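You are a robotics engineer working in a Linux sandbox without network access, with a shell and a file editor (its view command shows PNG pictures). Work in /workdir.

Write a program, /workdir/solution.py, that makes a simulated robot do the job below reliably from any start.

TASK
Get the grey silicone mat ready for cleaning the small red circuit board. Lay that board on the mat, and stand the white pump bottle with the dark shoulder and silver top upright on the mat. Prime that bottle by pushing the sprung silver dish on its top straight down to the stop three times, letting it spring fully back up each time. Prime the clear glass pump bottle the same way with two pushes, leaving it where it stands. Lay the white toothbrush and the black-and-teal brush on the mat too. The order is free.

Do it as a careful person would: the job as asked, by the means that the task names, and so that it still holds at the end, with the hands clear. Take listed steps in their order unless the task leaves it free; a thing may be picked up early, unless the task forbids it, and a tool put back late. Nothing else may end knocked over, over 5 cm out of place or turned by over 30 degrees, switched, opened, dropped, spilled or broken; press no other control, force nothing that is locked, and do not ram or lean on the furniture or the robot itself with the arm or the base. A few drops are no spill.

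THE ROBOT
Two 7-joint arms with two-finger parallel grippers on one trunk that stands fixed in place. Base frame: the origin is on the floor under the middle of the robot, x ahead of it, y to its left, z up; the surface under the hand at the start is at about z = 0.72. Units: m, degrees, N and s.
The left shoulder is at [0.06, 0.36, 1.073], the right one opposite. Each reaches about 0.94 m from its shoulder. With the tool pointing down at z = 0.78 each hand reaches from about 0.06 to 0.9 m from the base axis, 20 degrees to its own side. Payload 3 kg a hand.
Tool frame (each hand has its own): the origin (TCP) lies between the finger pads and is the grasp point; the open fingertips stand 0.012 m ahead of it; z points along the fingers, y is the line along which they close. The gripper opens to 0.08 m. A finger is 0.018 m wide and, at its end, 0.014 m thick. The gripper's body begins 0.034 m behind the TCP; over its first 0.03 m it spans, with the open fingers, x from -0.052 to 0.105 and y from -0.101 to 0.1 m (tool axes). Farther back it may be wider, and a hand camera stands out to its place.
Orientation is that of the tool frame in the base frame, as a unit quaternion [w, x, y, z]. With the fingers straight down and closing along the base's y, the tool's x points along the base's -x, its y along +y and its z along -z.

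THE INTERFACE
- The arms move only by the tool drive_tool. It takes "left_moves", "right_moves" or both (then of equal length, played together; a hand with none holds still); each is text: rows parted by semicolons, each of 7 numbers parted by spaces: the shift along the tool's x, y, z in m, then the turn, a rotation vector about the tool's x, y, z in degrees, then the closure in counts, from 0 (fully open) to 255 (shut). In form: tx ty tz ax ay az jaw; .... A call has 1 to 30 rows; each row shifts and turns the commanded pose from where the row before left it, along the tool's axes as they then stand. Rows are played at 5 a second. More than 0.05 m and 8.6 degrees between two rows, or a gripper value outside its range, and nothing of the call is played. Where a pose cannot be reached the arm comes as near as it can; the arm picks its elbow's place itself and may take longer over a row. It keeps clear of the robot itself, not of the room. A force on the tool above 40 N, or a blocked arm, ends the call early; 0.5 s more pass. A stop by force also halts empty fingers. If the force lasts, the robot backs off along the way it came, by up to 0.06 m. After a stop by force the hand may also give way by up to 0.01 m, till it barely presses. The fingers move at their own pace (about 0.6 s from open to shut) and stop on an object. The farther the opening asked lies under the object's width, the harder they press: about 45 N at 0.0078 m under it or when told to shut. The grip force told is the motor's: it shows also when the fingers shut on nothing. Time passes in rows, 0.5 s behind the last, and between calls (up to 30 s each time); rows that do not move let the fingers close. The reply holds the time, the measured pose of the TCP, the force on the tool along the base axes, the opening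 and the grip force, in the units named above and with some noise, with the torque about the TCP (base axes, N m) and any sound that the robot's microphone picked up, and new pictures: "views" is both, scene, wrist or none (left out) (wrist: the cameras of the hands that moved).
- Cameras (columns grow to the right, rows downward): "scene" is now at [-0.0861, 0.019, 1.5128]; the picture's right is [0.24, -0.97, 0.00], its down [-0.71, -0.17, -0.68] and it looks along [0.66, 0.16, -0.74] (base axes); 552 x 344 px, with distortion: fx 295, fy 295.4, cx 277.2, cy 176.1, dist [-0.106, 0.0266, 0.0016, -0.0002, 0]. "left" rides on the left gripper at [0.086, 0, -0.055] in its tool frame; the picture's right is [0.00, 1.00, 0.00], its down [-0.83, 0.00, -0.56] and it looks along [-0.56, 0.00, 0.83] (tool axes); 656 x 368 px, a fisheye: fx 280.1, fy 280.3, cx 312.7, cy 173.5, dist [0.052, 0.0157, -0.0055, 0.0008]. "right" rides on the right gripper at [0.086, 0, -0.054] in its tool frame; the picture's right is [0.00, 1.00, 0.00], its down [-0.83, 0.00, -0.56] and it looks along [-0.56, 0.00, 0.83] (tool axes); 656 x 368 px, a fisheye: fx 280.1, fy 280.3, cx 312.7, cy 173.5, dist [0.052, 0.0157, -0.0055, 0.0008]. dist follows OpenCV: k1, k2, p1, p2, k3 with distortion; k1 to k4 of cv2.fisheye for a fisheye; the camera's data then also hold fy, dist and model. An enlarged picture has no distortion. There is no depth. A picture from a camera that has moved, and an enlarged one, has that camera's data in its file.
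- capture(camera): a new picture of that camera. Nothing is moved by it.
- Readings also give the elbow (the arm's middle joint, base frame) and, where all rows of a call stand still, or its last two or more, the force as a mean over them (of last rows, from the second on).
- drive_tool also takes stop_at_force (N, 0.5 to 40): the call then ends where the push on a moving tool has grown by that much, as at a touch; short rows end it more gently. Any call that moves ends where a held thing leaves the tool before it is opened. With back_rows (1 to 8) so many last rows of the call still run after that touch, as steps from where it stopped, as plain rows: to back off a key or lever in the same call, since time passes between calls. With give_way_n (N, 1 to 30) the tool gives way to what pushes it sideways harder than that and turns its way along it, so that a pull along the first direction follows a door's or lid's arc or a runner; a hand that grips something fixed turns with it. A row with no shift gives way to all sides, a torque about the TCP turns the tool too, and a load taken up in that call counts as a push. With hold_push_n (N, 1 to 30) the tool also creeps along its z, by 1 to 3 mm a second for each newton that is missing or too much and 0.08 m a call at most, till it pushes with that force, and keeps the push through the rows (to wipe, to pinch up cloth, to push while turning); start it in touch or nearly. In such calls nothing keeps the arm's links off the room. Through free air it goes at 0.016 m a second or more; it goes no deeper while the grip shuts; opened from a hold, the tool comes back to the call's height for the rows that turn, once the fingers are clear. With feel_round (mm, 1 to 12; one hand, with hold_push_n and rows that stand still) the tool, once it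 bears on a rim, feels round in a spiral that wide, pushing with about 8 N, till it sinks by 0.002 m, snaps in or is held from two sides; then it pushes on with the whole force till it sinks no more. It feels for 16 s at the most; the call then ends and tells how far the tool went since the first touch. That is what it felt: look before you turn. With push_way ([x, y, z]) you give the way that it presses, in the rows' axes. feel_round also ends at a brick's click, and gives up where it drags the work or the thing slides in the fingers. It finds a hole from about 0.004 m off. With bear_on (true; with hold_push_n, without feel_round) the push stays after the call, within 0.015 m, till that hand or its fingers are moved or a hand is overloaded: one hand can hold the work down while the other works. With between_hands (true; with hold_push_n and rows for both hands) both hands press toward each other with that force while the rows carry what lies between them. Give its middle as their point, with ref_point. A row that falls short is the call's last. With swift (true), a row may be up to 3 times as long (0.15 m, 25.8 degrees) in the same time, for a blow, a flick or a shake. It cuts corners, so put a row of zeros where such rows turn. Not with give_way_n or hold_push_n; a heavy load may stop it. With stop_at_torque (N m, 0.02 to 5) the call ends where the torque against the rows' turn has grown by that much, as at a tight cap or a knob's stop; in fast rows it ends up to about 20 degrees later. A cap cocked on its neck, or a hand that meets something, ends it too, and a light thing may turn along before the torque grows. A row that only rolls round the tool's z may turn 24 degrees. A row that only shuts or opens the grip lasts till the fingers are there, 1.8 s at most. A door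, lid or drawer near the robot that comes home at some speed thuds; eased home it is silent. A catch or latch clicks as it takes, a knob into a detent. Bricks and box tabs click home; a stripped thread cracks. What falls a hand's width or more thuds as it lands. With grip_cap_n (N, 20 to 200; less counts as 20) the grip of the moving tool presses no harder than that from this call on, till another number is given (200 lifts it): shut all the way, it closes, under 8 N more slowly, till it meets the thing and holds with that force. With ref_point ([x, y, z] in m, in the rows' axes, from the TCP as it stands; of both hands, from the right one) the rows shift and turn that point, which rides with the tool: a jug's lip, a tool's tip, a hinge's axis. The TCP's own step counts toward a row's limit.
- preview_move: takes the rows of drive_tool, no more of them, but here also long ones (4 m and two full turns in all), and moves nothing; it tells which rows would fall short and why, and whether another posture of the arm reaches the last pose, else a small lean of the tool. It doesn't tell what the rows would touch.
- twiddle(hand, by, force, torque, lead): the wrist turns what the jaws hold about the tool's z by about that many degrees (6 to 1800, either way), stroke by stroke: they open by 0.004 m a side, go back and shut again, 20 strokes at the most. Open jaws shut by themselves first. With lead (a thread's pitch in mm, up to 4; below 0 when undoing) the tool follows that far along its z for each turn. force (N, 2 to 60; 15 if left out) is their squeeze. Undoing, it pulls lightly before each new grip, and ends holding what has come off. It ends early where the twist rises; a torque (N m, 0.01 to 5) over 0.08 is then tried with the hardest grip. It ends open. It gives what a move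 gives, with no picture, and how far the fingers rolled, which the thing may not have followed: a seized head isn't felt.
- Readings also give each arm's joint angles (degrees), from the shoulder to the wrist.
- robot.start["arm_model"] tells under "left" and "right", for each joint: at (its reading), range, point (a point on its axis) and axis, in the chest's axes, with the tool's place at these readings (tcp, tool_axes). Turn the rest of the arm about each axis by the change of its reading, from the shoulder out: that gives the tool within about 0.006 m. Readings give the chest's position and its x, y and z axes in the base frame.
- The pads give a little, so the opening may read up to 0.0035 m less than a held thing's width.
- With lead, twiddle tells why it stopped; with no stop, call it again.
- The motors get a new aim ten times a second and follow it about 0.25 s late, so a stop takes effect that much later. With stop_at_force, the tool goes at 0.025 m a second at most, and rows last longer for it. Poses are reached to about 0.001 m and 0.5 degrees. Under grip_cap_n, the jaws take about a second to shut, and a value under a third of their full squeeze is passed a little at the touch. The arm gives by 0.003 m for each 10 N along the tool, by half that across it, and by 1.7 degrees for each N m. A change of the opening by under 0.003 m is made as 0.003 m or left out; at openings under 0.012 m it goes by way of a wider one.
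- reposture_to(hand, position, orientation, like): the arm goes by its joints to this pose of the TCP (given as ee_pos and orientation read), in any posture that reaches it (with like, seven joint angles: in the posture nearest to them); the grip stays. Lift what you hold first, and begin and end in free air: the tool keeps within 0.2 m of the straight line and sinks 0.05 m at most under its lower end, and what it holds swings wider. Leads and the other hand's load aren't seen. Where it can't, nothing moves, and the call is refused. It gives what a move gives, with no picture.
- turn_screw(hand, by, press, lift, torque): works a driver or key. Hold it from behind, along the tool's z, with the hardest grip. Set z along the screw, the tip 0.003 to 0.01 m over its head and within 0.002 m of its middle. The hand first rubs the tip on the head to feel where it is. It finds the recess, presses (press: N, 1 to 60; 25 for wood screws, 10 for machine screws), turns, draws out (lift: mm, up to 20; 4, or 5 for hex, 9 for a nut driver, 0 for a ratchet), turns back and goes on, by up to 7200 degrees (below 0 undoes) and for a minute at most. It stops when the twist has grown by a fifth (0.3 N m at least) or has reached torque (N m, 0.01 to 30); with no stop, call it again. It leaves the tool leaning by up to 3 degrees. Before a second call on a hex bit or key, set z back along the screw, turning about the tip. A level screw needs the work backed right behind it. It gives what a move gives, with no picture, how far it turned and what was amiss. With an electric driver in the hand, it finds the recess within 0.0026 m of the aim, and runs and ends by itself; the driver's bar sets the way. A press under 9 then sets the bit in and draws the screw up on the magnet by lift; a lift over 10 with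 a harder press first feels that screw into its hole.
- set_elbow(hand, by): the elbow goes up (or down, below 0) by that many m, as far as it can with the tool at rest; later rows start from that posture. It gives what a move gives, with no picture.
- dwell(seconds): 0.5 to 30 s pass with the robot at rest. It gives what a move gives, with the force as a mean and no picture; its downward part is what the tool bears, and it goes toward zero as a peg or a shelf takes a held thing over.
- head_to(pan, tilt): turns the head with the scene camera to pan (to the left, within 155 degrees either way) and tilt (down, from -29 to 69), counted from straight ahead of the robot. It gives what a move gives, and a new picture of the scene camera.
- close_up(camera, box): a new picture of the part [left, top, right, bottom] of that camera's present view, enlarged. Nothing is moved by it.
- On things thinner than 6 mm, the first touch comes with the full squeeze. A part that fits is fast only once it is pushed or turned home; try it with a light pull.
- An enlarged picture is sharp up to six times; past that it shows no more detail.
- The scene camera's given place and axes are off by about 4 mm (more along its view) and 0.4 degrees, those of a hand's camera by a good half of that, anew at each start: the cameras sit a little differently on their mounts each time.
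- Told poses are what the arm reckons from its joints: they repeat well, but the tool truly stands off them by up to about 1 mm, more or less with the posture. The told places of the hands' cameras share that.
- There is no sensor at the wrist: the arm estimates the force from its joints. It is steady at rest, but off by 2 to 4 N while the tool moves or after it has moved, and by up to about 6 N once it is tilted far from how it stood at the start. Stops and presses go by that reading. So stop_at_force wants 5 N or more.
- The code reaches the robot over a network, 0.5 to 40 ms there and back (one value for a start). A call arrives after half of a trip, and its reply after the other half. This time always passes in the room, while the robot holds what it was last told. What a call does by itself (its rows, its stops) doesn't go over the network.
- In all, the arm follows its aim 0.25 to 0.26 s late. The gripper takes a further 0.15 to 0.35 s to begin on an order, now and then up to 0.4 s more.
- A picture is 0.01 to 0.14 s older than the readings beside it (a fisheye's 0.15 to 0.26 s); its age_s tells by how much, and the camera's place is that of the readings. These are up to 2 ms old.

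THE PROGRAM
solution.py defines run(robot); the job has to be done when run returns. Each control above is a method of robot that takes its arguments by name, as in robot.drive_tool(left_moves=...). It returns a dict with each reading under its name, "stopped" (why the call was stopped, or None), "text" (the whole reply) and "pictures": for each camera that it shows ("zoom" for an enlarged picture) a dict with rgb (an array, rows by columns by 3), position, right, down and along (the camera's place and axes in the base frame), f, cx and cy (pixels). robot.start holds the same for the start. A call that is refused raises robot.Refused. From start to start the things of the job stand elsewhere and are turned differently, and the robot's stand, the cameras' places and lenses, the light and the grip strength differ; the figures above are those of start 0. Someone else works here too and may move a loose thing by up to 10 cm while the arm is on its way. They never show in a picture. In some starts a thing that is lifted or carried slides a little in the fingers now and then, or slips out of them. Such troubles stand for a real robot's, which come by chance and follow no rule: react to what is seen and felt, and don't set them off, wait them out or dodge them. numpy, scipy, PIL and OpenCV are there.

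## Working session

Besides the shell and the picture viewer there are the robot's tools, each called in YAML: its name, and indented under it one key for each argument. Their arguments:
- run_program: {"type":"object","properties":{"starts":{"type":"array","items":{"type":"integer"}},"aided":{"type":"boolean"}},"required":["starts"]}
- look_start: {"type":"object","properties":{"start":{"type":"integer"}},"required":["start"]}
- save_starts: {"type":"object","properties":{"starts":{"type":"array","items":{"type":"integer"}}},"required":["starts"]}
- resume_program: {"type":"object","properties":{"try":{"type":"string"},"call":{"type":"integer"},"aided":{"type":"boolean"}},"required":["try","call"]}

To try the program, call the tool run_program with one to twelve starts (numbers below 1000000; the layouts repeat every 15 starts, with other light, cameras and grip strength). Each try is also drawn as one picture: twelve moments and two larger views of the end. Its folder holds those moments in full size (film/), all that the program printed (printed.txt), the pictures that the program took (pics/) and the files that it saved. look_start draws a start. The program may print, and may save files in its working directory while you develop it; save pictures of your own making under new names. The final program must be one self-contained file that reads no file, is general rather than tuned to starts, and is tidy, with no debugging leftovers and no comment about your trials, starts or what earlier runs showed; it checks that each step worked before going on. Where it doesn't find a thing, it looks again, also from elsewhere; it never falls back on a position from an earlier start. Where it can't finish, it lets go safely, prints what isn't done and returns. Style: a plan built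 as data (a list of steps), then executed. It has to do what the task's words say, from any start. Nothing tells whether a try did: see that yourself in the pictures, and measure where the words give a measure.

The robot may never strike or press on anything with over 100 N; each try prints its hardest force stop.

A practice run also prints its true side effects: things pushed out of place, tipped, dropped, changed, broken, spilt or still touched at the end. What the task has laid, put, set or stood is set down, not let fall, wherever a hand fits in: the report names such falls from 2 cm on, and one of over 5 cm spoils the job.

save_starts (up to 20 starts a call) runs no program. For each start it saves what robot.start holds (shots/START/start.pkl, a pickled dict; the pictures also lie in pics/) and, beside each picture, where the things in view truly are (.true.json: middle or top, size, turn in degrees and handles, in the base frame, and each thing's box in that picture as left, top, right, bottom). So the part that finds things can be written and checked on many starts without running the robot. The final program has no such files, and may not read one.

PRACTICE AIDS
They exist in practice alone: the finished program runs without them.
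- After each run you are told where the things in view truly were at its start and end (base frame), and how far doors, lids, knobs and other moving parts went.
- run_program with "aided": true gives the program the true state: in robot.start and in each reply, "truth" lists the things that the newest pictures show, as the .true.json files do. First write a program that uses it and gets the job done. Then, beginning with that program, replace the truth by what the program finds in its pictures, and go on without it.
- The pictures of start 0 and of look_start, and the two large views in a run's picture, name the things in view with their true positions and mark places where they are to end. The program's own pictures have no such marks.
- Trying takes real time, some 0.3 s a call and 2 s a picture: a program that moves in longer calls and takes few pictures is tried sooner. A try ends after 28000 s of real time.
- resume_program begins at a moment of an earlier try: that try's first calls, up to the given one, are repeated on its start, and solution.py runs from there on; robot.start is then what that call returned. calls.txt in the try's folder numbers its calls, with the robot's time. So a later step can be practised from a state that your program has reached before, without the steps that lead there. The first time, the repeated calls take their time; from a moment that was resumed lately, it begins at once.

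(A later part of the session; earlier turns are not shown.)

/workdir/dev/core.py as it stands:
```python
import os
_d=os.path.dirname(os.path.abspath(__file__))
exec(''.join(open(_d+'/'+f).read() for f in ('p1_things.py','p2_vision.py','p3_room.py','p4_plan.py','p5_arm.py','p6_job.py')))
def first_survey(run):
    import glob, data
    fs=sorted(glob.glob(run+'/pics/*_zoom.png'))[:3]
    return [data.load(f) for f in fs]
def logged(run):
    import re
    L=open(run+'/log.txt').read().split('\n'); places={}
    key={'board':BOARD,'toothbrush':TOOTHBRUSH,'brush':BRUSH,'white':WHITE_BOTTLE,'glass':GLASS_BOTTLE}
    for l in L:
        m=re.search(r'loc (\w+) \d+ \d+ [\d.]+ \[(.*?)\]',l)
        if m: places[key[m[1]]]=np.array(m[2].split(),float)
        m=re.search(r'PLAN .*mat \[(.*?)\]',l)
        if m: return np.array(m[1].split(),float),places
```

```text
truly, parts that move: pump bottle dish slides from 0 (shut) to 6 (open) mm: -0 at the start, -0 to 6 on the way, -0 at the end; glass dispenser dish slides from 0 (shut) to 6 (open) mm: -0 at the start, -0 to 6 on the way, -0 at the end; focus knob turns from -180 (shut) to 180 (open) degrees: -0.3 at the start, -0.3 to -0.3 on the way, -0.3 at the end; microscope head arm turns from -35 (shut) to 35 (open) degrees: -0 at the start, -0 to -0 on the way, -0 at the end; video microscope slides from -20 (shut) to 20 (open) mm: -0 at the start, -0 to -0 on the way, -0 at the end; head lock knob turns from 0 (shut) to 180 (open) degrees: 0 at the start, 0 to 0 on the way, 0 at the end; zoom ring turns from 0 (shut) to 120 (open) degrees: 0 at the start, 0 to 0 on the way, 0 at the end; microscope boom link turns from -18 (shut) to 4 (open) degrees: -0 at the start, -0 to -0 on the way, -0 at the end
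Now: push the dish of the glass pump bottle 2 time(s) with the right hand.
Now: put the black-and-teal brush at (0.29, -0.37) with the left hand.
Planning anew: the way of the black-and-teal brush is out of reach.
Now: put the black-and-teal brush at (0.43, -0.40) with the right hand.
Planning anew: the black-and-teal brush has slipped out of the fingers.
Now: put the black-and-teal brush at (0.43, -0.39) with the right hand.
Now: put the red circuit board at (0.35, -0.33) with the left hand.
Now: put the white toothbrush at (0.27, -0.38) with the left hand.
Planning anew: the way of the white toothbrush is out of reach.
Now: put the white toothbrush at (0.28, -0.42) with the left hand.
Planning anew: the way of the white toothbrush is out of reach.
Now: put the white toothbrush at (0.41, -0.37) with the right hand.
Now: put the white pump bottle at (0.30, -0.41) with the left hand.
Planning anew: the way of the white pump bottle is out of reach.
Now: put the white pump bottle at (0.30, -0.40) with the left hand.
Planning anew: the way of the white pump bottle is out of reach.
Now: put the white pump bottle at (0.29, -0.35) with the left hand.
Planning anew: the way of the white pump bottle is out of reach.
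Now: put the white pump bottle at (0.29, -0.38) with the left hand.
Planning anew: the way of the white pump bottle is out of reach.
Now: put the white pump bottle at (0.30, -0.40) with the left hand.
Planning anew: the way of the white pump bottle is out of reach.
Now: put the white pump bottle at (0.42, -0.45) with the right hand.
Now: push the dish of the white pump bottle 3 time(s) with the right hand.
The mat is ready.

start 237: the program ran to its end; ended at 372 s after 159 calls; force stops 0; side effects: none; picture: runs/018_start237/film.png
truly, at the start (base frame, m): charger board middle [0.279, -0.107, 0.728], turned -101.0 degrees; silicone work mat middle [0.451, -0.526, 0.722], turned -90.0 degrees; alcohol pump bottle middle [0.502, -0.03, 0.766], turned -57.0 degrees; pump bottle dish middle [0.502, -0.03, 0.835], slid to -0.0 (shut 0.0, open 0.006); glass dispenser dish middle [0.585, -0.285, 0.841], slid to -0.0 (shut 0.0, open 0.006); cleaning toothbrush middle [0.361, 0.123, 0.727], turned 78.0 degrees; detail brush middle [0.292, 0.062, 0.727], turned -110.0 degrees; microscope head arm middle [0.473, -0.586, 0.951], turned to -0.0 degrees (shut -35.0, open 35.0); focus knob middle [0.438, -0.611, 0.993], turned to -0.3 degrees (shut -180.0, open 180.0); ring light lead middle [0.391, -0.594, 0.902]; microscope boom link middle [0.576, -0.537, 0.95], turned to -0.0 degrees (shut -18.0, open 4.0); head lock knob middle [0.5, -0.617, 0.994], turned to 0.0 degrees (shut 0.0, open 180.0); video microscope middle [0.321, -0.634, 1.011], slid to -0.0 (shut -0.02, open 0.02); zoom ring middle [0.313, -0.629, 0.943], turned to 0.0 degrees (shut 0.0, open 120.0); video cable middle [0.412, -0.632, 1.161]; microscope boom middle [0.661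, -0.372, 0.92], turned to 0.0 degrees (shut -4.0, open 18.0)
truly, at the end (base frame, m): charger board middle [0.381, -0.3, 0.731], turned -90.0 degrees; silicone work mat middle [0.451, -0.526, 0.722], turned -90.0 degrees; alcohol pump bottle middle [0.452, -0.283, 0.77], turned -57.0 degrees; pump bottle dish middle [0.452, -0.283, 0.838], slid to -0.0 (shut 0.0, open 0.006); glass dispenser dish middle [0.585, -0.284, 0.841], slid to -0.0 (shut 0.0, open 0.006); cleaning toothbrush middle [0.421, -0.223, 0.73], turned 0.0 degrees; detail brush middle [0.281, -0.271, 0.73], turned -90.0 degrees; video cable middle [0.412, -0.632, 1.161]; camera power lead middle [0.36, -0.677, 1.089]; video microscope middle [0.321, -0.634, 1.011], slid to -0.0 (shut -0.02, open 0.02); focus knob middle [0.438, -0.611, 0.993], turned to -0.3 degrees (shut -180.0, open 180.0); head lock knob middle [0.5, -0.617, 0.994], turned to 0.0 degrees (shut 0.0, open 180.0); microscope head arm middle [0.473, -0.586, 0.951], turned to -0.0 degrees (shut -35.0, open 35.0)
truly, parts that move: pump bottle dish slides from 0 (shut) to 6 (open) mm: -0 at the start, -0 to 6 on the way, -0 at the end; glass dispenser dish slides from 0 (shut) to 6 (open) mm: -0 at the start, -0 to 6 on the way, -0 at the end; microscope head arm turns from -35 (shut) to 35 (open) degrees: -0 at the start, -0 to -0 on the way, -0 at the end; focus knob turns from -180 (shut) to 180 (open) degrees: -0.3 at the start, -0.3 to -0.3 on the way, -0.3 at the end; microscope boom link turns from -18 (shut) to 4 (open) degrees: -0 at the start, -0 to -0 on the way, -0 at the end; head lock knob turns from 0 (shut) to 180 (open) degrees: 0 at the start, 0 to 0 on the way, 0 at the end; video microscope slides from -20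 (shut) to 20 (open) mm: -0 at the start, -0 to -0 on the way, -0 at the end; zoom ring turns from 0 (shut) to 120 (open) degrees: 0 at the start, 0 to 0 on the way, 0 at the end
Now: push the dish of the glass pump bottle 2 time(s) with the right hand.
Now: put the red circuit board at (0.38, -0.30) with the left hand.
Now: put the black-and-teal brush at (0.28, -0.27) with the left hand.
Now: put the white toothbrush at (0.41, -0.23) with the left hand.
Planning anew: the fingers didn't close on the white toothbrush.
Now: put the white toothbrush at (0.42, -0.22) with the right hand.
Now: put the white pump bottle at (0.45, -0.28) with the left hand.
Now: push the dish of the white pump bottle 3 time(s) with the left hand.
The mat is ready.

start 252: the program ran to its end; ended at 323 s after 140 calls; force stops 0; side effects: none; picture: runs/018_start252/film.png
truly, at the start (base frame, m): charger board middle [0.279, -0.107, 0.728], turned -101.0 degrees; silicone work mat middle [0.451, -0.526, 0.722], turned -90.0 degrees; alcohol pump bottle middle [0.502, -0.03, 0.766], turned -57.0 degrees; pump bottle dish middle [0.502, -0.03, 0.835], slid to -0.0 (shut 0.0, open 0.006); glass dispenser dish middle [0.585, -0.285, 0.841], slid to -0.0 (shut 0.0, open 0.006); cleaning toothbrush middle [0.361, 0.123, 0.727], turned 78.0 degrees; detail brush middle [0.292, 0.062, 0.727], turned -110.0 degrees; pump bottle pump cap middle [0.502, -0.03, 0.811], turned -57.0 degrees; microscope head arm middle [0.473, -0.586, 0.951], turned to -0.0 degrees (shut -35.0, open 35.0); focus knob middle [0.438, -0.611, 0.993], turned to -0.3 degrees (shut -180.0, open 180.0); microscope boom link middle [0.576, -0.537, 0.95], turned to -0.0 degrees (shut -18.0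, open 4.0); head lock knob middle [0.5, -0.617, 0.994], turned to 0.0 degrees (shut 0.0, open 180.0); ring light lead middle [0.391, -0.594, 0.902]; microscope boom middle [0.661, -0.372, 0.92], turned to 0.0 degrees (shut -4.0, open 18.0); video cable middle [0.412, -0.632, 1.161]; video microscope middle [0.321, -0.634, 1.011], slid to -0.0 (shut -0.02, open 0.02)
truly, at the end (base frame, m): charger board middle [0.355, -0.262, 0.731], turned -91.0 degrees; silicone work mat middle [0.451, -0.526, 0.722], turned -90.0 degrees; alcohol pump bottle middle [0.435, -0.293, 0.77], turned -57.0 degrees; pump bottle dish middle [0.435, -0.293, 0.838], slid to -0.0 (shut 0.0, open 0.006); glass dispenser dish middle [0.585, -0.285, 0.841], slid to -0.0 (shut 0.0, open 0.006); cleaning toothbrush middle [0.397, -0.201, 0.73], turned 179.0 degrees; detail brush middle [0.284, -0.281, 0.73], turned -91.0 degrees; video cable middle [0.412, -0.632, 1.161]; camera power lead middle [0.36, -0.677, 1.089]; video microscope middle [0.321, -0.634, 1.011], slid to -0.0 (shut -0.02, open 0.02); focus knob middle [0.438, -0.611, 0.993], turned to -0.3 degrees (shut -180.0, open 180.0); head lock knob middle [0.5, -0.617, 0.994], turned to 0.0 degrees (shut 0.0, open 180.0); microscope head arm middle [0.473, -0.586, 0.951], turned to -0.0 degrees (shut -35.0, open 35.0)
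truly, parts that move: pump bottle dish slides from 0 (shut) to 6 (open) mm: -0 at the start, -0 to 6 on the way, -0 at the end; glass dispenser dish slides from 0 (shut) to 6 (open) mm: -0 at the start, -0 to 6 on the way, -0 at the end; microscope head arm turns from -35 (shut) to 35 (open) degrees: -0 at the start, -0 to -0 on the way, -0 at the end; focus knob turns from -180 (shut) to 180 (open) degrees: -0.3 at the start, -0.3 to -0.3 on the way, -0.3 at the end; microscope boom link turns from -18 (shut) to 4 (open) degrees: -0 at the start, -0 to -0 on the way, -0 at the end; head lock knob turns from 0 (shut) to 180 (open) degrees: 0 at the start, 0 to 0 on the way, 0 at the end; microscope boom turns from -4 (shut) to 18 (open) degrees: 0 at the start, 0 to 0 on the way, 0 at the end; video microscope slides from -20 (shut) to 20 (open) mm: -0 at the start, -0 to -0 on the way, -0 at the end
Now: push the dish of the glass pump bottle 2 time(s) with the right hand.
Now: put the red circuit board at (0.35, -0.26) with the left hand.
Now: put the black-and-teal brush at (0.28, -0.28) with the left hand.
Now: put the white toothbrush at (0.40, -0.20) with the left hand.
Now: put the white pump bottle at (0.43, -0.29) with the left hand.
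Now: push the dish of the white pump bottle 3 time(s) with the left hand.
The mat is ready.
```

```bash
cd /workdir; ls; ls dev; wc -l solution.py; cd dev; cat t_ends.py; python3 t_ends.py 018
```

```text
dev
pics
runs
shots
solution.py
start0
base.py
brief.sh
build.sh
collect.py
core.py
data.py
exp_plate.py
force_hook.py
hand_look.py
hook.py
hook2.py
mont.py
p1_things.py
p2_vision.py
p3_room.py
p4_plan.py
p5_arm.py
p6_job.py
p6_job_debug.py.txt
solution_run016.py.txt
t_after.py
t_case.py
t_clutter.py
t_collect.py
t_edge.py
t_ends.py
t_hover.py
t_layouts.py
t_locate.py
t_maps.py
t_margin.py
t_overlay.py
t_plan.py
t_rims.py
t_scores.py
t_stress.py
t_stress2.py
t_top.py
t_wire.py
test_vis.py
1227 solution.py
import sys,glob,re,cv2,numpy as np
ims=[]
for d in sorted(glob.glob('../runs/%s_start*'%sys.argv[1])):
    z=sorted(glob.glob(d+'/pics/*_zoom.png'))
    im=cv2.imread(z[-3]); s=440/max(im.shape[:2]); im=cv2.resize(im,None,fx=s,fy=s,interpolation=cv2.INTER_AREA)
    c=np.zeros((440,440,3),np.uint8); c[:im.shape[0],:im.shape[1]]=im
    cv2.putText(c,d.split('start')[1],(5,25),0,0.8,(0,255,255),2); ims.append(c)
while len(ims)%4: ims.append(np.zeros_like(ims[0]))
cv2.imwrite('/tmp/v.png',np.vstack([np.hstack(ims[i:i+4]) for i in range(0,len(ims),4)]))
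```

View /tmp/v.png

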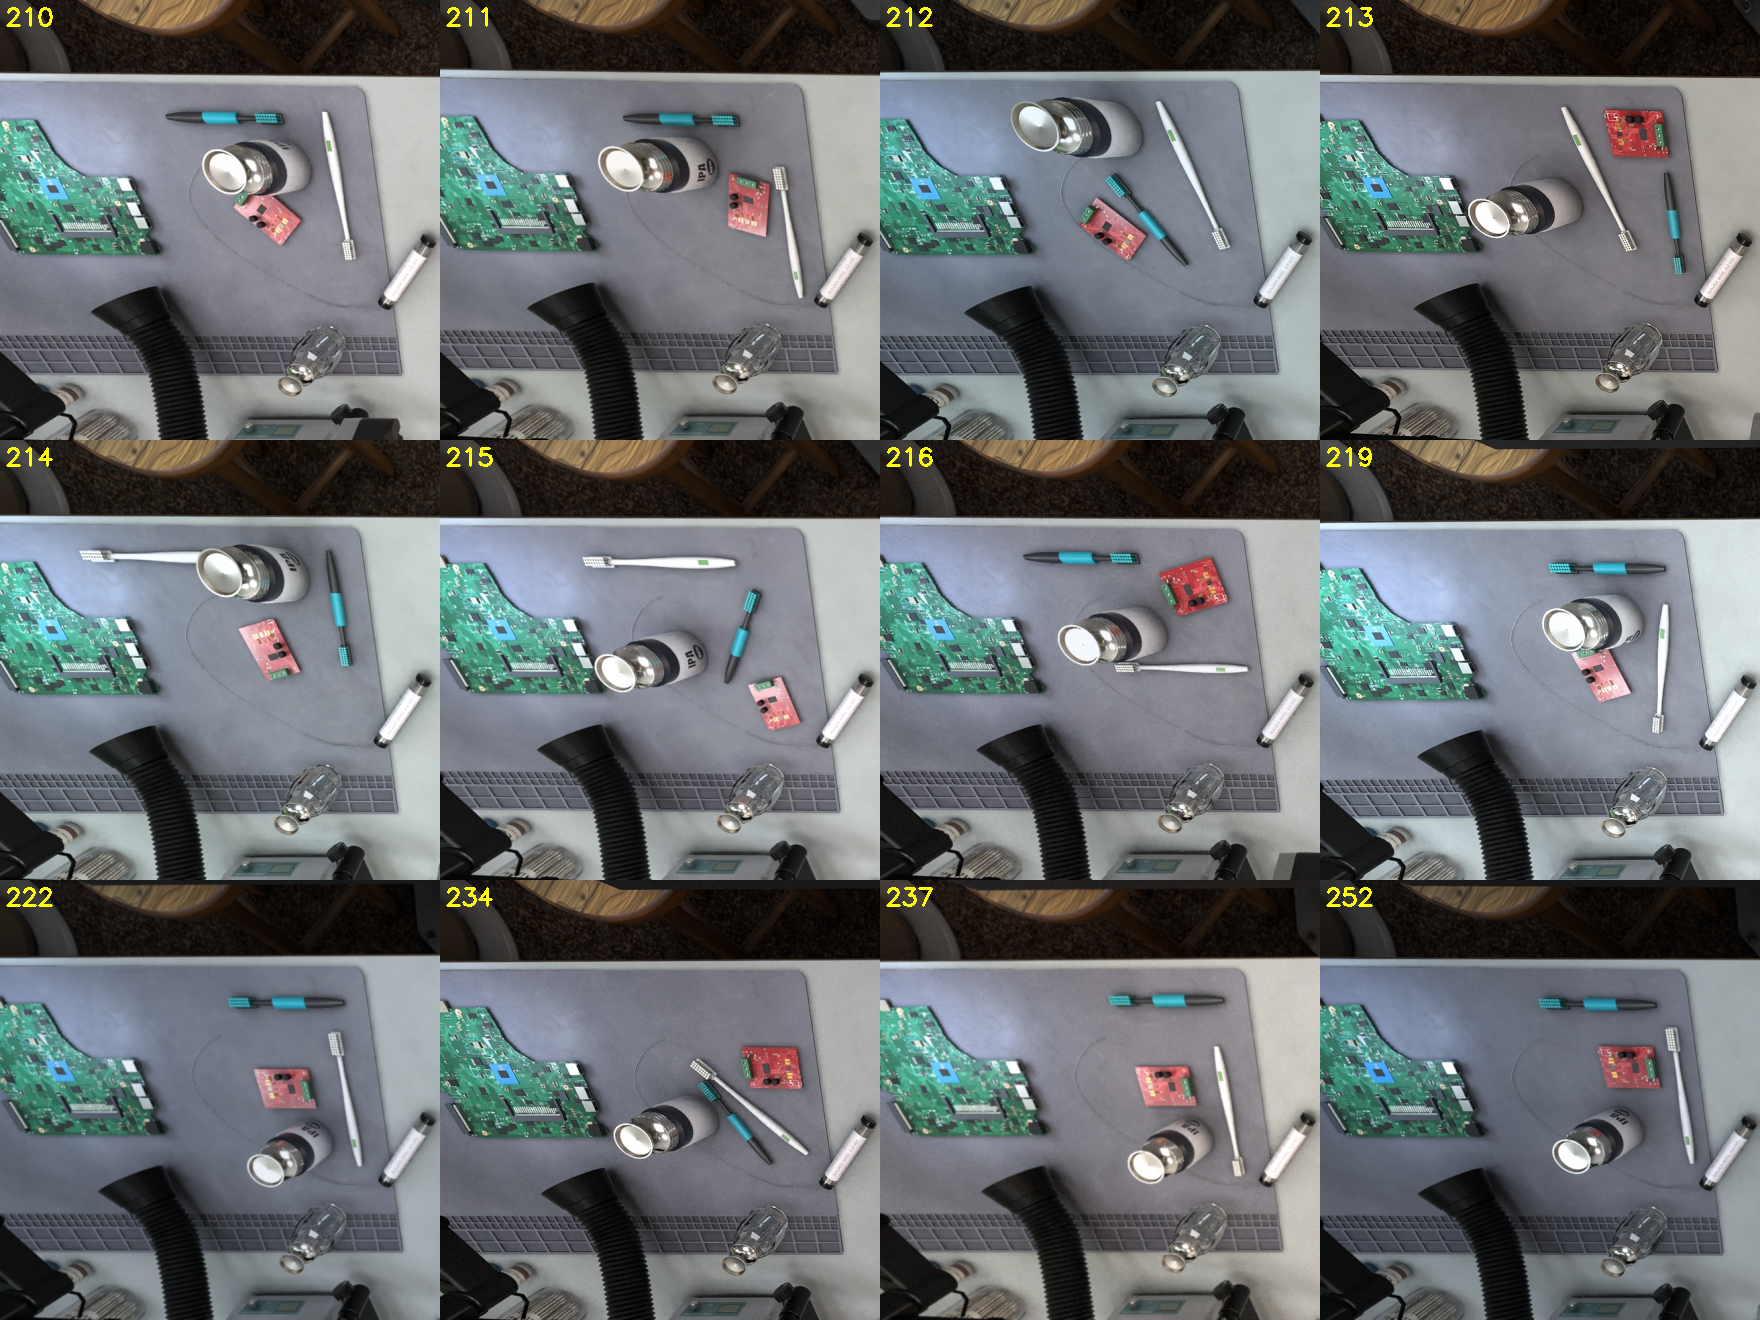

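```bash
cd /workdir; sed -n 1,420p solution.py
```

```text
"""Get the silicone mat ready for cleaning the red circuit board.

A hand camera surveys the bench, and the things are found by their known shapes and
colours. From that a plan is built as a list of steps (Prime, Put) and then executed.
Every step looks again from close by before it touches anything and checks its result.
If a step fails, or something is no longer where the plan took it to be, a new plan is
built for what is left.

Units are metres, degrees and newtons. A place is (x, y, yaw) in the base frame; a tool
pose is (x, y, z, yaw, tilt), where yaw and tilt 0 point the fingers straight down with
the camera on the robot's side, and a tilt swings the fingers away from the camera.
"""
from dataclasses import dataclass, replace
from functools import cache
from itertools import product

import cv2
import numpy as np
from scipy.ndimage import maximum_filter1d
from scipy.spatial.transform import Rotation

# ------------------------------------------------------------------ the bench and the things

TABLE_Z = 0.72
MAT_HALF = (0.204, 0.35)
MAT_THICKNESS = 0.003
TABLE_FRONT = -0.215                        # the table's edge, from the middle of the mat
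WORK_AREA = ((-0.2, 0.24), (0.0, 1.0))      # x and y ranges, from the middle of the mat
CLUTTER_HEIGHT, WIRE_HEIGHT = 0.028, 0.006  # allowed for other things that are seen lying about

# The bench's tall equipment, from the middle of the mat: two ends (x, y, height) and a radius.
EQUIPMENT = (
    ((0.285, 0.325, 0.19), (0.12, -0.045, 0.29), 0.024),    # microscope boom
    ((0.02, -0.06, 0.30), (0.12, 0.0, 0.29), 0.04),         # its head arm
    ((-0.135, -0.11, 0.54), (0.02, -0.09, 0.46), 0.07),     # microscope
    ((0.03, 0.03, 0.10), (0.30, 0.055, 0.19), 0.04),        # fume hose
    ((0.21, 0.68, 0.14), (0.24, 0.65, 0.30), 0.03),         # hot air hose
    ((0.24, 0.65, 0.30), (0.45, 0.65, 0.50), 0.03),
    ((0.37, 0.66, 0.20), (0.37, 0.90, 0.20), 0.08),         # hot air station, power supply
    ((0.275, 0.54, 0.04), (0.50, 0.54, 0.04), 0.03),        # socket strip
    ((0.058, 0.817, 0.065), (0.058, 0.935, 0.065), 0.014),  # box of wipes
    ((0.058, 0.817, 0.065), (0.138, 0.817, 0.065), 0.014),
    ((0.1, 0.86, 0.03), (0.1, 0.9, 0.03), 0.05),
)

GREY, SHADOW, WHITE, DARK = (128, 128, 128), (112, 112, 112), (185, 182, 180), (50, 50, 52)
RED, GREEN, LIME, TEAL = (190, 102, 108), (52, 92, 70), (92, 128, 74), (44, 128, 146)


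@dataclass(frozen=True, eq=False)
class Flat:
    """A thing that lies on the bench."""
    name: str
    size: tuple         # length, width, height
    parts: tuple        # seen from above, in mm: colour, middle y, outline as (x, width) pairs
    limits: tuple       # the contrast in each shade beyond which more doesn't count
    holds: tuple        # ways to hold it: place along it, turn of the jaws, width, cost
    step_cost: float    # what it costs to take it off the table with a finger over the mat
    sure: float         # the match from which it counts as found


@dataclass(frozen=True, eq=False)
class Bottle:
    """An upright pump bottle; its height is that of the dish's rim."""
    name: str
    size: tuple
    rims: tuple         # visible edges, in mm: height, radius, half the arc towards the viewer
    walls: tuple        # upright outlines, in mm: lower height, upper height, radius
    dark_band: tuple    # in mm: (height, radius) on a dark band and on the light wall under it
    holds: tuple
    sure: float


BOARD = Flat(
    "red circuit board", (0.07, 0.05, 0.016),
    parts=((RED, 0, ((-35, 50), (35, 50))),
           (GREEN, 0, ((-34, 24), (-25, 24))),
           (DARK, 0, ((-13, 12), (-5, 12))),
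           (DARK, -17, ((-11, 8), (9, 8)))),
    limits=(0.04, 0.14, 0.03),
    holds=((0.0, 0, 0.05, 0), (0.012, 0, 0.05, 1), (-0.012, 0, 0.05, 1),
           (0.021, 0, 0.05, 3), (-0.021, 0, 0.05, 3), (0.0, 90, 0.07, 8)),
    step_cost=45,       # the fingers would close too high for its thin plate
    sure=0.5)
TOOTHBRUSH = Flat(
    "white toothbrush", (0.178, 0.013, 0.014),
    parts=((SHADOW, 0, ((-91, 9), (-45, 19), (30, 11), (60, 12), (64, 17), (91, 17))),
           (WHITE, 0, ((-89, 4), (-65, 10), (-45, 12), (-10, 9), (30, 5), (61, 5), (63, 10),
                       (89, 10))),
           (LIME, 0, ((-61, 5), (-48, 5)))),
    limits=(0.4, 0.6, 0.6),
    holds=((-0.015, 0, 0.01, 0), (-0.03, 0, 0.011, 0.5), (0.0, 0, 0.009, 1), (-0.045, 0, 0.012, 2),
           (0.018, 0, 0.007, 4), (-0.062, 0, 0.011, 5), (0.045, 0, 0.005, 9),
           (0.075, 0, 0.01, 9)),
    step_cost=2,
    sure=0.5)
BRUSH = Flat(
    "black-and-teal brush", (0.135, 0.013, 0.014),
    parts=((DARK, 0, ((-67, 5), (-48, 10), (-22, 12), (17, 12), (18, 6), (39, 6), (40, 11),
                      (67, 11))),
           (TEAL, 0, ((-22, 12), (17, 12))),
           (TEAL, 0, ((43, 8), (65, 8)))),
    limits=(0.8, 1.2, 0.8),
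    holds=((-0.004, 0, 0.012, 0), (0.009, 0, 0.012, 1), (-0.018, 0, 0.012, 1),
           (-0.034, 0, 0.011, 2), (-0.05, 0, 0.01, 5), (0.028, 0, 0.006, 7), (0.052, 0, 0.011, 6)),
    step_cost=2,
    sure=0.5)
WHITE_BOTTLE = Bottle(
    "white pump bottle", (0.057, 0.057, 0.118),
    rims=((118, 19.5, 180), (113, 16, 180), (95, 23, 90), (80, 23, 75), (57, 27, 75),
          (1, 28, 75)),
    walls=((5, 55, 28.5), (58, 76, 26.5), (81, 94, 23)),
    dark_band=((68, 26.5), (45, 28.5)),
    holds=((0.0, 0, 0.046, 0),),
    sure=0.45)
GLASS_BOTTLE = Bottle(
    "glass pump bottle", (0.062, 0.062, 0.122),
    rims=((124, 15.6, 180), (119.5, 13.1, 180), (100, 18.4, 90), (93, 18.6, 60), (87, 18.6, 75)),
    walls=((87, 100, 18.4),),
    dark_band=(),
    holds=(),
    sure=0.42)
THINGS = (BOARD, TOOTHBRUSH, BRUSH, WHITE_BOTTLE, GLASS_BOTTLE)

# ------------------------------------------------------------------ geometry


def turned(yaw, x, y):
    """(x, y) turned by yaw, stacked on the last axis; the arguments broadcast."""
    c, s = np.cos(np.radians(yaw)), np.sin(np.radians(yaw))
    return np.stack(np.broadcast_arrays(c * x - s * y, s * x + c * y), -1)


def from_frame(place, x, y):
    return place[:2] + turned(place[2], x, y)


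def into_frame(place, xy):
    return turned(-place[2], xy[..., 0] - place[0], xy[..., 1] - place[1])


def at_height(xy, z):
    return np.concatenate([xy, np.broadcast_to(z, xy.shape[:-1])[..., None]], -1)


def steps(half, step):
    """Evenly spaced values from -half to half."""
    n = int(round(half / step))
    return np.arange(-n, n + 1) * step


def pairs(xs, ys):
    return np.stack(np.meshgrid(xs, ys, indexing="ij"), -1).reshape(-1, 2)


def wrapped(angle):
    return (angle + 180) % 360 - 180


def inside_mat(mat, xy):
    """How far points lie inside the mat's outline; below 0 outside."""
    return np.min(MAT_HALF - np.abs(into_frame(mat, xy)), -1)


def inside_table(mat, xy):
    return into_frame(mat, xy)[..., 0] - TABLE_FRONT


def floor_z(mat, xy):
    return TABLE_Z + MAT_THICKNESS * (inside_mat(mat, xy) > 0)


class Grid:
    """A raster on the bench round a place: columns run along its x, rows along its y."""

    def __init__(self, place, half, cell):
        self.place, self.cell = np.asarray(place, float), cell
        self.xs, self.ys = steps(half[0], cell), steps(half[1], cell)
        self.shape = (len(self.ys), len(self.xs))

    def points(self):
        return from_frame(self.place, self.xs[None, :], self.ys[:, None])

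    def index(self, xy):
        """The fractional (column, row) of points."""
        return (into_frame(self.place, xy) - (self.xs[0], self.ys[0])) / self.cell

    def sample(self, raster, xy):
        """The raster's values at points; those beyond it take the value at its border."""
        index = np.rint(self.index(xy)).astype(np.int32)
        return raster[np.clip(index[..., 1], 0, self.shape[0] - 1),
                      np.clip(index[..., 0], 0, self.shape[1] - 1)]

    def hull(self, xy):
        """The mask of the points' convex hull."""
        mask = np.zeros(self.shape, np.uint8)
        cv2.fillConvexPoly(mask, cv2.convexHull(np.rint(self.index(xy)).astype(np.int32)), 1)
        return mask > 0

    def disc(self, radius):
        size = 2 * int(round(radius / self.cell)) + 1
        return cv2.getStructuringElement(cv2.MORPH_ELLIPSE, (size, size))


def work_grid(mat, cell, border=0.0):
    middle, span = np.mean(WORK_AREA, 1), np.ptp(WORK_AREA, axis=1)
    return Grid((*from_frame(mat, *middle), mat[2]), span / 2 + border, cell)


def footprint(thing, places):
    """Points that cover a thing's underside at a place, or at each of several."""
    length, width = thing.size[:2]
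    points = pairs(np.linspace(-length / 2, length / 2, int(length / 0.01) + 2),
                   np.linspace(-width / 2, width / 2, int(width / 0.014) + 2))
    if isinstance(thing, Bottle):
        points *= np.minimum(1, width / 2 / np.maximum(np.hypot(*points.T), 1e-9))[:, None]
    return places[..., None, :2] + turned(places[..., 2:], *points.T)


# ------------------------------------------------------------------ vision


def project(picture, points):
    """The pixels of points in a picture, and whether the picture shows them."""
    axes = np.array([picture["right"], picture["down"], picture["along"]], np.float32)
    x, y, z = np.moveaxis((points - picture["position"]).astype(np.float32) @ axes.T, -1, 0)
    model, k = picture.get("model"), picture.get("dist")
    shown = z > 0.4 * np.hypot(x, y)
    u, v = x / np.maximum(z, 1e-3), y / np.maximum(z, 1e-3)
    if model == "fisheye":
        r = np.maximum(np.hypot(u, v), 1e-6)
        angle = np.arctan(r)
        scale = angle * np.polyval([*k[::-1], 1], angle ** 2) / r
        u, v = u * scale, v * scale
    elif model == "radial":
        r2 = u * u + v * v
        shown &= r2 < 3
        scale = np.polyval([k[4], k[1], k[0], 1], r2)
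        u, v = (u * scale + 2 * k[2] * u * v + k[3] * (r2 + 2 * u * u),
                v * scale + 2 * k[3] * u * v + k[2] * (r2 + 2 * v * v))
    column = picture["cx"] + picture["f"] * u
    row = picture["cy"] + picture.get("fy", picture["f"]) * v
    height, width = picture["rgb"].shape[:2]
    shown &= (column >= 0) & (column <= width - 1) & (row >= 0) & (row <= height - 1)
    return np.stack([column, row], -1).astype(np.float32), shown


def pixel_size(picture, xy):
    """About how much of the bench one pixel covers at a point."""
    ray = np.array([xy[0], xy[1], TABLE_Z]) - picture["position"]
    return max(ray @ picture["along"], 0.05) / picture["f"]


def shades(rgb):
    """Lightness, red against green and blue against yellow, all as logarithms."""
    r, g, b = np.moveaxis(np.log(np.asarray(rgb, np.float32) + 10), -1, 0)
    return np.stack([(r + g + b) / 3, r - g, b - (r + g) / 2], -1)


def top_view(pictures, grid, z):
    """Pictures taken from one spot, joined as the level z looks from above, and what is seen."""
    points = at_height(grid.points(), z)
    total, weight = np.zeros((*grid.shape, 3), np.float32), np.zeros(grid.shape, np.float32)
    for picture in pictures:
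        pixels, shown = project(picture, points)
        if not shown.any():
            continue
        blur = max(0.4 * grid.cell / pixel_size(picture, grid.place), 0.4)
        smooth = cv2.GaussianBlur(picture["rgb"].astype(np.float32), (0, 0), blur)
        view = shades(cv2.remap(smooth, pixels, None, cv2.INTER_LINEAR))
        shared = shown & (weight > 0)
        if shared.any():        # each picture has its own exposure
            view += np.median(total[shared] / weight[shared, None] - view[shared], 0)
        to_border = np.minimum(pixels, np.array(smooth.shape[1::-1]) - pixels).min(-1)
        share = np.where(shown, to_border + 1, 0).astype(np.float32)
        total += view * share[..., None]
        weight += share
    seen = weight > 0
    view = total / np.maximum(weight, 1e-6)[..., None]
    if seen.any():
        view[~seen] = np.median(view[seen], 0)
    return view, seen


def contrast(view, grid, span):
    """How a top view differs from its background, the median over about that span."""
    middle, gain = np.median(view, (0, 1)), np.float32([80, 150, 150])
    coded = np.clip((view - middle) * gain + 128.5, 0, 255).astype(np.uint8)
    background = cv2.medianBlur(coded, 2 * int(span / grid.cell / 2) + 1).astype(np.float32)
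    return view - middle - (background - 128) / gain


def limited(difference, limits):
    return (np.tanh(difference / limits) * limits).astype(np.float32)


def mat_fit(pictures, grid, places, gap):
    """How well the mat's edges show at places: a darker, bluer inside against the table."""
    along_x, along_y = np.linspace(-0.18, 0.18, 16), np.linspace(0.05, 0.33, 10)
    edge = np.concatenate([pairs(along_x, [MAT_HALF[1]]), pairs([MAT_HALF[0]], along_y),
                           pairs([-MAT_HALF[0]], along_y)])
    outward = np.repeat([(0, 1), (1, 0), (-1, 0)], (16, 10, 10), 0)
    view, seen = top_view(pictures, grid, TABLE_Z + MAT_THICKNESS / 2)
    view[~seen] = np.nan

    def shade(offset):
        spots = edge + outward * offset
        return grid.sample(view, places[:, None, :2] + turned(places[:, 2:], *spots.T))

    step = shade(-gap) - shade(gap)
    fit = np.exp(-0.5 * (((step - (-0.31, 0.015, 0.065)) / (0.13, 0.05, 0.05)) ** 2).sum(-1))
    if gap > -TABLE_FRONT - MAT_HALF[0]:     # in front, such a gap reaches over the table's edge
        fit[:, -10:] = np.clip(step[:, -10:, 0], 0, 1) * fit[:, :16].mean(1, keepdims=True)
    return np.nan_to_num(fit).mean(1)


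def best_mat(views, guess, half, step, yaws, gap):
    """The best place for the mat near a guess, and its fit in the view that shows it best."""
    grid = Grid(guess, np.add(half, 0.45), min(step, gap / 2))
    shifts = pairs(steps(half[0], step), steps(half[1], step))
    places = guess + np.concatenate([at_height(shifts, yaw) for yaw in yaws])
    fits = np.array([mat_fit(pictures, grid, places, gap) for pictures in views])
    total = fits.sum(0)
    near_best = (total > 0.95 * total.max()) & (
        np.hypot(*(places - places[total.argmax()])[:, :2].T) < 0.02)
    if not near_best.any():
        return guess, 0.0
    return places[near_best].mean(0), fits[:, total.argmax()].max()


def find_mat(pictures):
    """The mat's place from wide pictures taken from anywhere, or None."""
    views = [[picture] for picture in pictures]
    place, _ = best_mat(views, np.array([0.6, -0.35, 0]), (0.35, 0.55), 0.012, steps(12, 4), 0.018)
    place, fit = best_mat(views, place, (0.024, 0.024), 0.003, steps(4, 1), 0.006)
    return place if fit > 0.2 else None


def refine_mat(pictures, guess):
    place, fit = best_mat([pictures], guess, (0.018, 0.018), 0.0015, steps(3, 0.5), 0.004)
    return place if fit > 0.2 else guess


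def flat_pattern(thing, cell):
    """A flat thing with a strip of bench round it, as contrast of zero mean and unit length."""
    grid = Grid((0, 0, 0), np.add(thing.size[:2], 0.014) / 2, cell)
    fine = 5
    canvas = np.full((grid.shape[0] * fine, grid.shape[1] * fine, 3), GREY, np.uint8)
    for colour, y, outline in thing.parts:
        corners = ([(x, y + width / 2) for x, width in outline]
                   + [(x, y - width / 2) for x, width in outline[::-1]])
        index = (grid.index(np.array(corners) / 1000) + 0.5) * fine - 0.5
        cv2.fillPoly(canvas, [np.rint(index).astype(np.int32)], colour)
    small = cv2.resize(canvas, grid.shape[::-1], interpolation=cv2.INTER_AREA)
    pattern = limited(cv2.GaussianBlur(shades(small), (0, 0), 0.6) - shades(GREY), thing.limits)
    pattern -= pattern.mean((0, 1))
    return pattern / np.linalg.norm(pattern)


def match_flat(thing, pictures, mat, area, yaws):
    """For each yaw and its opposite, the best (match, place) of a flat thing in an area."""
    reach = thing.size[0] / 2 + 0.03
    grid = Grid(area.place, (area.xs[-1] + reach, area.ys[-1] + reach), area.cell)
    view, seen = top_view(pictures, grid, TABLE_Z + 0.007)
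    seen &= inside_table(mat, grid.points()) > 0.015
    image = limited(contrast(view, grid, 0.11), thing.limits) * seen[..., None]
    pattern = flat_pattern(thing, grid.cell)
    rows, columns = pattern.shape[:2]
    corners = from_frame(area.place, *pairs(area.xs[[0, -1]], area.ys[[0, -1]]).T)
    faint = (0.1 * max(thing.limits)) ** 2      # patterns this faint match only in part
    found = []
    for yaw in yaws:
        frame = np.array([*area.place[:2], yaw])
        middles = Grid(frame, np.abs(into_frame(frame, corners)).max(0), grid.cell)
        window = Grid(frame, (middles.xs[-1] + columns // 2 * grid.cell,
                              middles.ys[-1] + rows // 2 * grid.cell), grid.cell)
        patch = cv2.remap(image, grid.index(window.points()).astype(np.float32), None,
                          cv2.INTER_LINEAR)
        spread = cv2.blur(patch * patch, (columns, rows)) - cv2.blur(patch, (columns, rows)) ** 2
        spread = spread.sum(-1)[rows // 2:-(rows // 2), columns // 2:-(columns // 2)]
        norm = np.sqrt((spread + faint) * rows * columns)
        points = middles.points()
        allowed = (np.abs(into_frame(area.place, points)) <= (area.xs[-1], area.ys[-1])).all(-1)
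        for turn, drawn in ((0, pattern), (180, pattern[::-1, ::-1].copy())):
            match = cv2.matchTemplate(patch, drawn, cv2.TM_CCORR) / norm * allowed
            best = np.unravel_index(match.argmax(), match.shape)
            found.append((match[best], np.array([*points[best], wrapped(yaw + turn)])))
    return found


def edge_field(picture, blur):
    """The direction of the picture's edges as a doubled angle, weighted by their clarity."""
    light = cv2.GaussianBlur(shades(picture["rgb"])[..., 0], (0, 0), max(blur / 2, 0.7))
    gy, gx = np.gradient(light * max(blur, 1.4))
    tensor = cv2.GaussianBlur(np.stack([gx * gx - gy * gy, 2 * gx * gy, gx * gx + gy * gy], -1),
                              (0, 0), max(blur * 0.7, 0.7))
    return tensor[..., :2] / (tensor[..., 2:] + 0.05 ** 2), light


def bottle_fit(thing, picture, mat, spots, blur):
    """How well a bottle's outline and tones show in a picture if it stands at those spots."""
    marks = [(h, r, a) for h, r, arc in thing.rims for a in np.arange(7.5 - arc, arc, 15)]
    marks += [(h, r, a) for low, high, r in thing.walls
              for h in np.arange(low, high, 9) for a in (-84, 84)]
    field, light = edge_field(picture, blur / pixel_size(picture, spots.mean(0)))
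    towards = picture["position"][:2] - spots
    facing = np.degrees(np.arctan2(towards[:, 1], towards[:, 0]))[:, None]
    floor = floor_z(mat, spots)[:, None]

    def pixels(height, radius, angle):
        xy = spots[:, None] + turned(facing + angle, radius / 1000, 0)
        return project(picture, at_height(xy, floor + height / 1000))

    height, radius, angle = np.array(marks).T
    here, shown = pixels(height, radius, angle)
    tx, ty = np.moveaxis(pixels(height, radius, angle + 2)[0] - here, -1, 0)
    edges = cv2.remap(field, here, None, cv2.INTER_LINEAR)
    along = (edges[..., 0] * (ty * ty - tx * tx) - edges[..., 1] * 2 * tx * ty)
    fit = (shown * along / (tx * tx + ty * ty + 1e-12)).mean(1)
    if thing.dark_band:
```

```bash
cd /workdir; for s in 234 216 219 237 212; do echo == $s; cat runs/018_start$s/printed.txt; done; ls runs/018_start234 runs/018_start234/pics | head -120; cat dev/t_after.py
```

```text
== 234
Now: push the dish of the glass pump bottle 2 time(s) with the right hand.
Now: put the black-and-teal brush at (0.29, -0.37) with the left hand.
Planning anew: the way of the black-and-teal brush is out of reach.
Now: put the black-and-teal brush at (0.43, -0.40) with the right hand.
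Planning anew: the black-and-teal brush has slipped out of the fingers.
Now: put the black-and-teal brush at (0.43, -0.39) with the right hand.
Now: put the red circuit board at (0.35, -0.33) with the left hand.
Now: put the white toothbrush at (0.27, -0.38) with the left hand.
Planning anew: the way of the white toothbrush is out of reach.
Now: put the white toothbrush at (0.28, -0.42) with the left hand.
Planning anew: the way of the white toothbrush is out of reach.
Now: put the white toothbrush at (0.41, -0.37) with the right hand.
Now: put the white pump bottle at (0.30, -0.41) with the left hand.
Planning anew: the way of the white pump bottle is out of reach.
Now: put the white pump bottle at (0.30, -0.40) with the left hand.
Planning anew: the way of the white pump bottle is out of reach.
Now: put the white pump bottle at (0.29, -0.35) with the left hand.
Planning anew: the way of the white pump bottle is out of reach.
Now: put the white pump bottle at (0.29, -0.38) with the left hand.
Planning anew: the way of the white pump bottle is out of reach.
Now: put the white pump bottle at (0.30, -0.40) with the left hand.
Planning anew: the way of the white pump bottle is out of reach.
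Now: put the white pump bottle at (0.42, -0.45) with the right hand.
Now: push the dish of the white pump bottle 3 time(s) with the right hand.
The mat is ready.
== 216
Now: push the dish of the glass pump bottle 2 time(s) with the right hand.
Now: put the black-and-teal brush at (0.58, -0.17) with the left hand.
Now: put the red circuit board at (0.66, -0.06) with the left hand.
Planning anew: the fingers didn't close on the red circuit board.
Now: put the red circuit board at (0.61, -0.04) with the left hand.
Now: put the white pump bottle at (0.66, -0.12) with the left hand.
Now: put the white toothbrush at (0.71, -0.08) with the left hand.
Now: push the dish of the white pump bottle 3 time(s) with the right hand.
The mat is ready.
== 219
Now: push the dish of the glass pump bottle 2 time(s) with the right hand.
Now: put the black-and-teal brush at (0.29, -0.37) with the left hand.
Now: put the red circuit board at (0.45, -0.37) with the right hand.
Planning anew: the fingers didn't close on the red circuit board.
Now: put the red circuit board at (0.42, -0.41) with the right hand.
Now: put the white toothbrush at (0.42, -0.33) with the left hand.
Now: put the white pump bottle at (0.35, -0.37) with the left hand.
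Now: push the dish of the white pump bottle 3 time(s) with the left hand.
The mat is ready.
== 237
Now: push the dish of the glass pump bottle 2 time(s) with the right hand.
Now: put the red circuit board at (0.38, -0.30) with the left hand.
Now: put the black-and-teal brush at (0.28, -0.27) with the left hand.
Now: put the white toothbrush at (0.41, -0.23) with the left hand.
Planning anew: the fingers didn't close on the white toothbrush.
Now: put the white toothbrush at (0.42, -0.22) with the right hand.
Now: put the white pump bottle at (0.45, -0.28) with the left hand.
Now: push the dish of the white pump bottle 3 time(s) with the left hand.
The mat is ready.
== 212
Now: push the dish of the glass pump bottle 2 time(s) with the right hand.
Now: put the black-and-teal brush at (0.56, -0.26) with the right hand.
Now: put the white toothbrush at (0.51, -0.19) with the right hand.
Now: put the white pump bottle at (0.45, -0.27) with the left hand.
Now: put the red circuit board at (0.55, -0.32) with the right hand.
Planning anew: there is no room for the red circuit board at its goal.
Now: put the red circuit board at (0.57, -0.32) with the right hand.
Now: push the dish of the white pump bottle 3 time(s) with the left hand.
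The mat is ready.
runs/018_start234:
calls.txt
film
film.png
pics
printed.txt
solution.py

runs/018_start234/pics:
000_left.json
000_left.png
000_right.json
000_right.png
000_scene.json
000_scene.png
006_right.json
006_right.png
007_zoom.json
007_zoom.png
008_zoom.json
008_zoom.png
009_zoom.json
009_zoom.png
012_right.json
012_right.png
013_zoom.json
013_zoom.png
024_right.json
024_right.png
025_zoom.json
025_zoom.png
036_left.json
036_left.png
037_zoom.json
037_zoom.png
041_left.json
041_left.png
042_zoom.json
042_zoom.png
043_zoom.json
043_zoom.png
044_zoom.json
044_zoom.png
048_right.json
048_right.png
049_zoom.json
049_zoom.png
065_right.json
065_right.png
066_zoom.json
066_zoom.png
067_zoom.json
067_zoom.png
068_zoom.json
068_zoom.png
071_right.json
071_right.png
072_zoom.json
072_zoom.png
090_right.json
090_right.png
091_zoom.json
091_zoom.png
092_zoom.json
092_zoom.png
093_zoom.json
093_zoom.png
097_left.json
097_left.png
098_zoom.json
098_zoom.png
115_left.json
115_left.png
116_zoom.json
116_zoom.png
117_zoom.json
117_zoom.png
118_zoom.json
118_zoom.png
120_left.json
120_left.png
121_zoom.json
121_zoom.png
125_left.json
125_left.png
126_zoom.json
126_zoom.png
127_zoom.json
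127_zoom.png
128_zoom.json
128_zoom.png
130_left.json
130_left.png
131_zoom.json
131_zoom.png
135_left.json
135_left.png
136_zoom.json
136_zoom.png
137_zoom.json
137_zoom.png
138_zoom.json
138_zoom.png
142_right.json
142_right.png
143_zoom.json
143_zoom.png
160_right.json
160_right.png
161_zoom.json
161_zoom.png
162_zoom.json
162_zoom.png
163_zoom.json
163_zoom.png
166_left.json
166_left.png
167_zoom.json
167_zoom.png
171_left.json
from core import *
import glob,data,sys
np.set_printoptions(suppress=True,precision=3)
def surveys(run):
    z=sorted(glob.glob(run+'/pics/*_zoom.png')); n=[int(f.split('/')[-1][:3]) for f in z]
    return [(n[i],[data.load(f) for f in z[i:i+3]]) for i in range(len(z)-2) if n[i+2]==n[i]+2]
for st,m in ((206,(.651,-.426)),(208,(.651,-.426))):
    for n,p in surveys('../runs/017_start%d'%st)[:4]:
        mat=np.array([*m,0.]); print(st,n,locate(TOOTHBRUSH,p,mat,work_grid(mat,0.003),{}))
E={202:((.651,-.426),(.589,-.209,45),(.519,-.172,0),(.558,-.112,180),(.477,-.282,-90)),
203:((.651,-.426),(.564,-.126,-1),(.661,-.136,0),(.481,-.327,-90),(.542,-.196,150)),
204:((.451,-.626),(.441,-.382,15),(.377,-.32,0),(.28,-.388,-90),(.34,-.37,-75)),
205:((.651,-.426),(.593,-.225,45),(.532,-.186,0),(.483,-.225,90),(.593,-.146,-30)),
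206:((.651,-.426),(.591,-.218,180),(.659,-.137,0),(.481,-.253,-91),(.539,-.125,164)),
207:((.451,-.526),(.345,-.264,-90),(.361,-.356,0),(.353,-.205,179),(.452,-.285,-121)),
208:((.651,-.426),(.652,-.176,149),(.542,-.195,0),(.482,-.245,-91),(.543,-.125,164)),
209:((.651,-.426),(.588,-.228,45),(.529,-.187,0),(.479,-.255,-90),(.548,-.117,180))}
for k,(m,*ps) in E.items():
    print(k,[int(1000*inside_mat(np.array([*m,0]),footprint(t,np.array(p,float))).min()) for t,p in zip((BOARD,WHITE_BOTTLE,TOOTHBRUSH,BRUSH),ps)])
```

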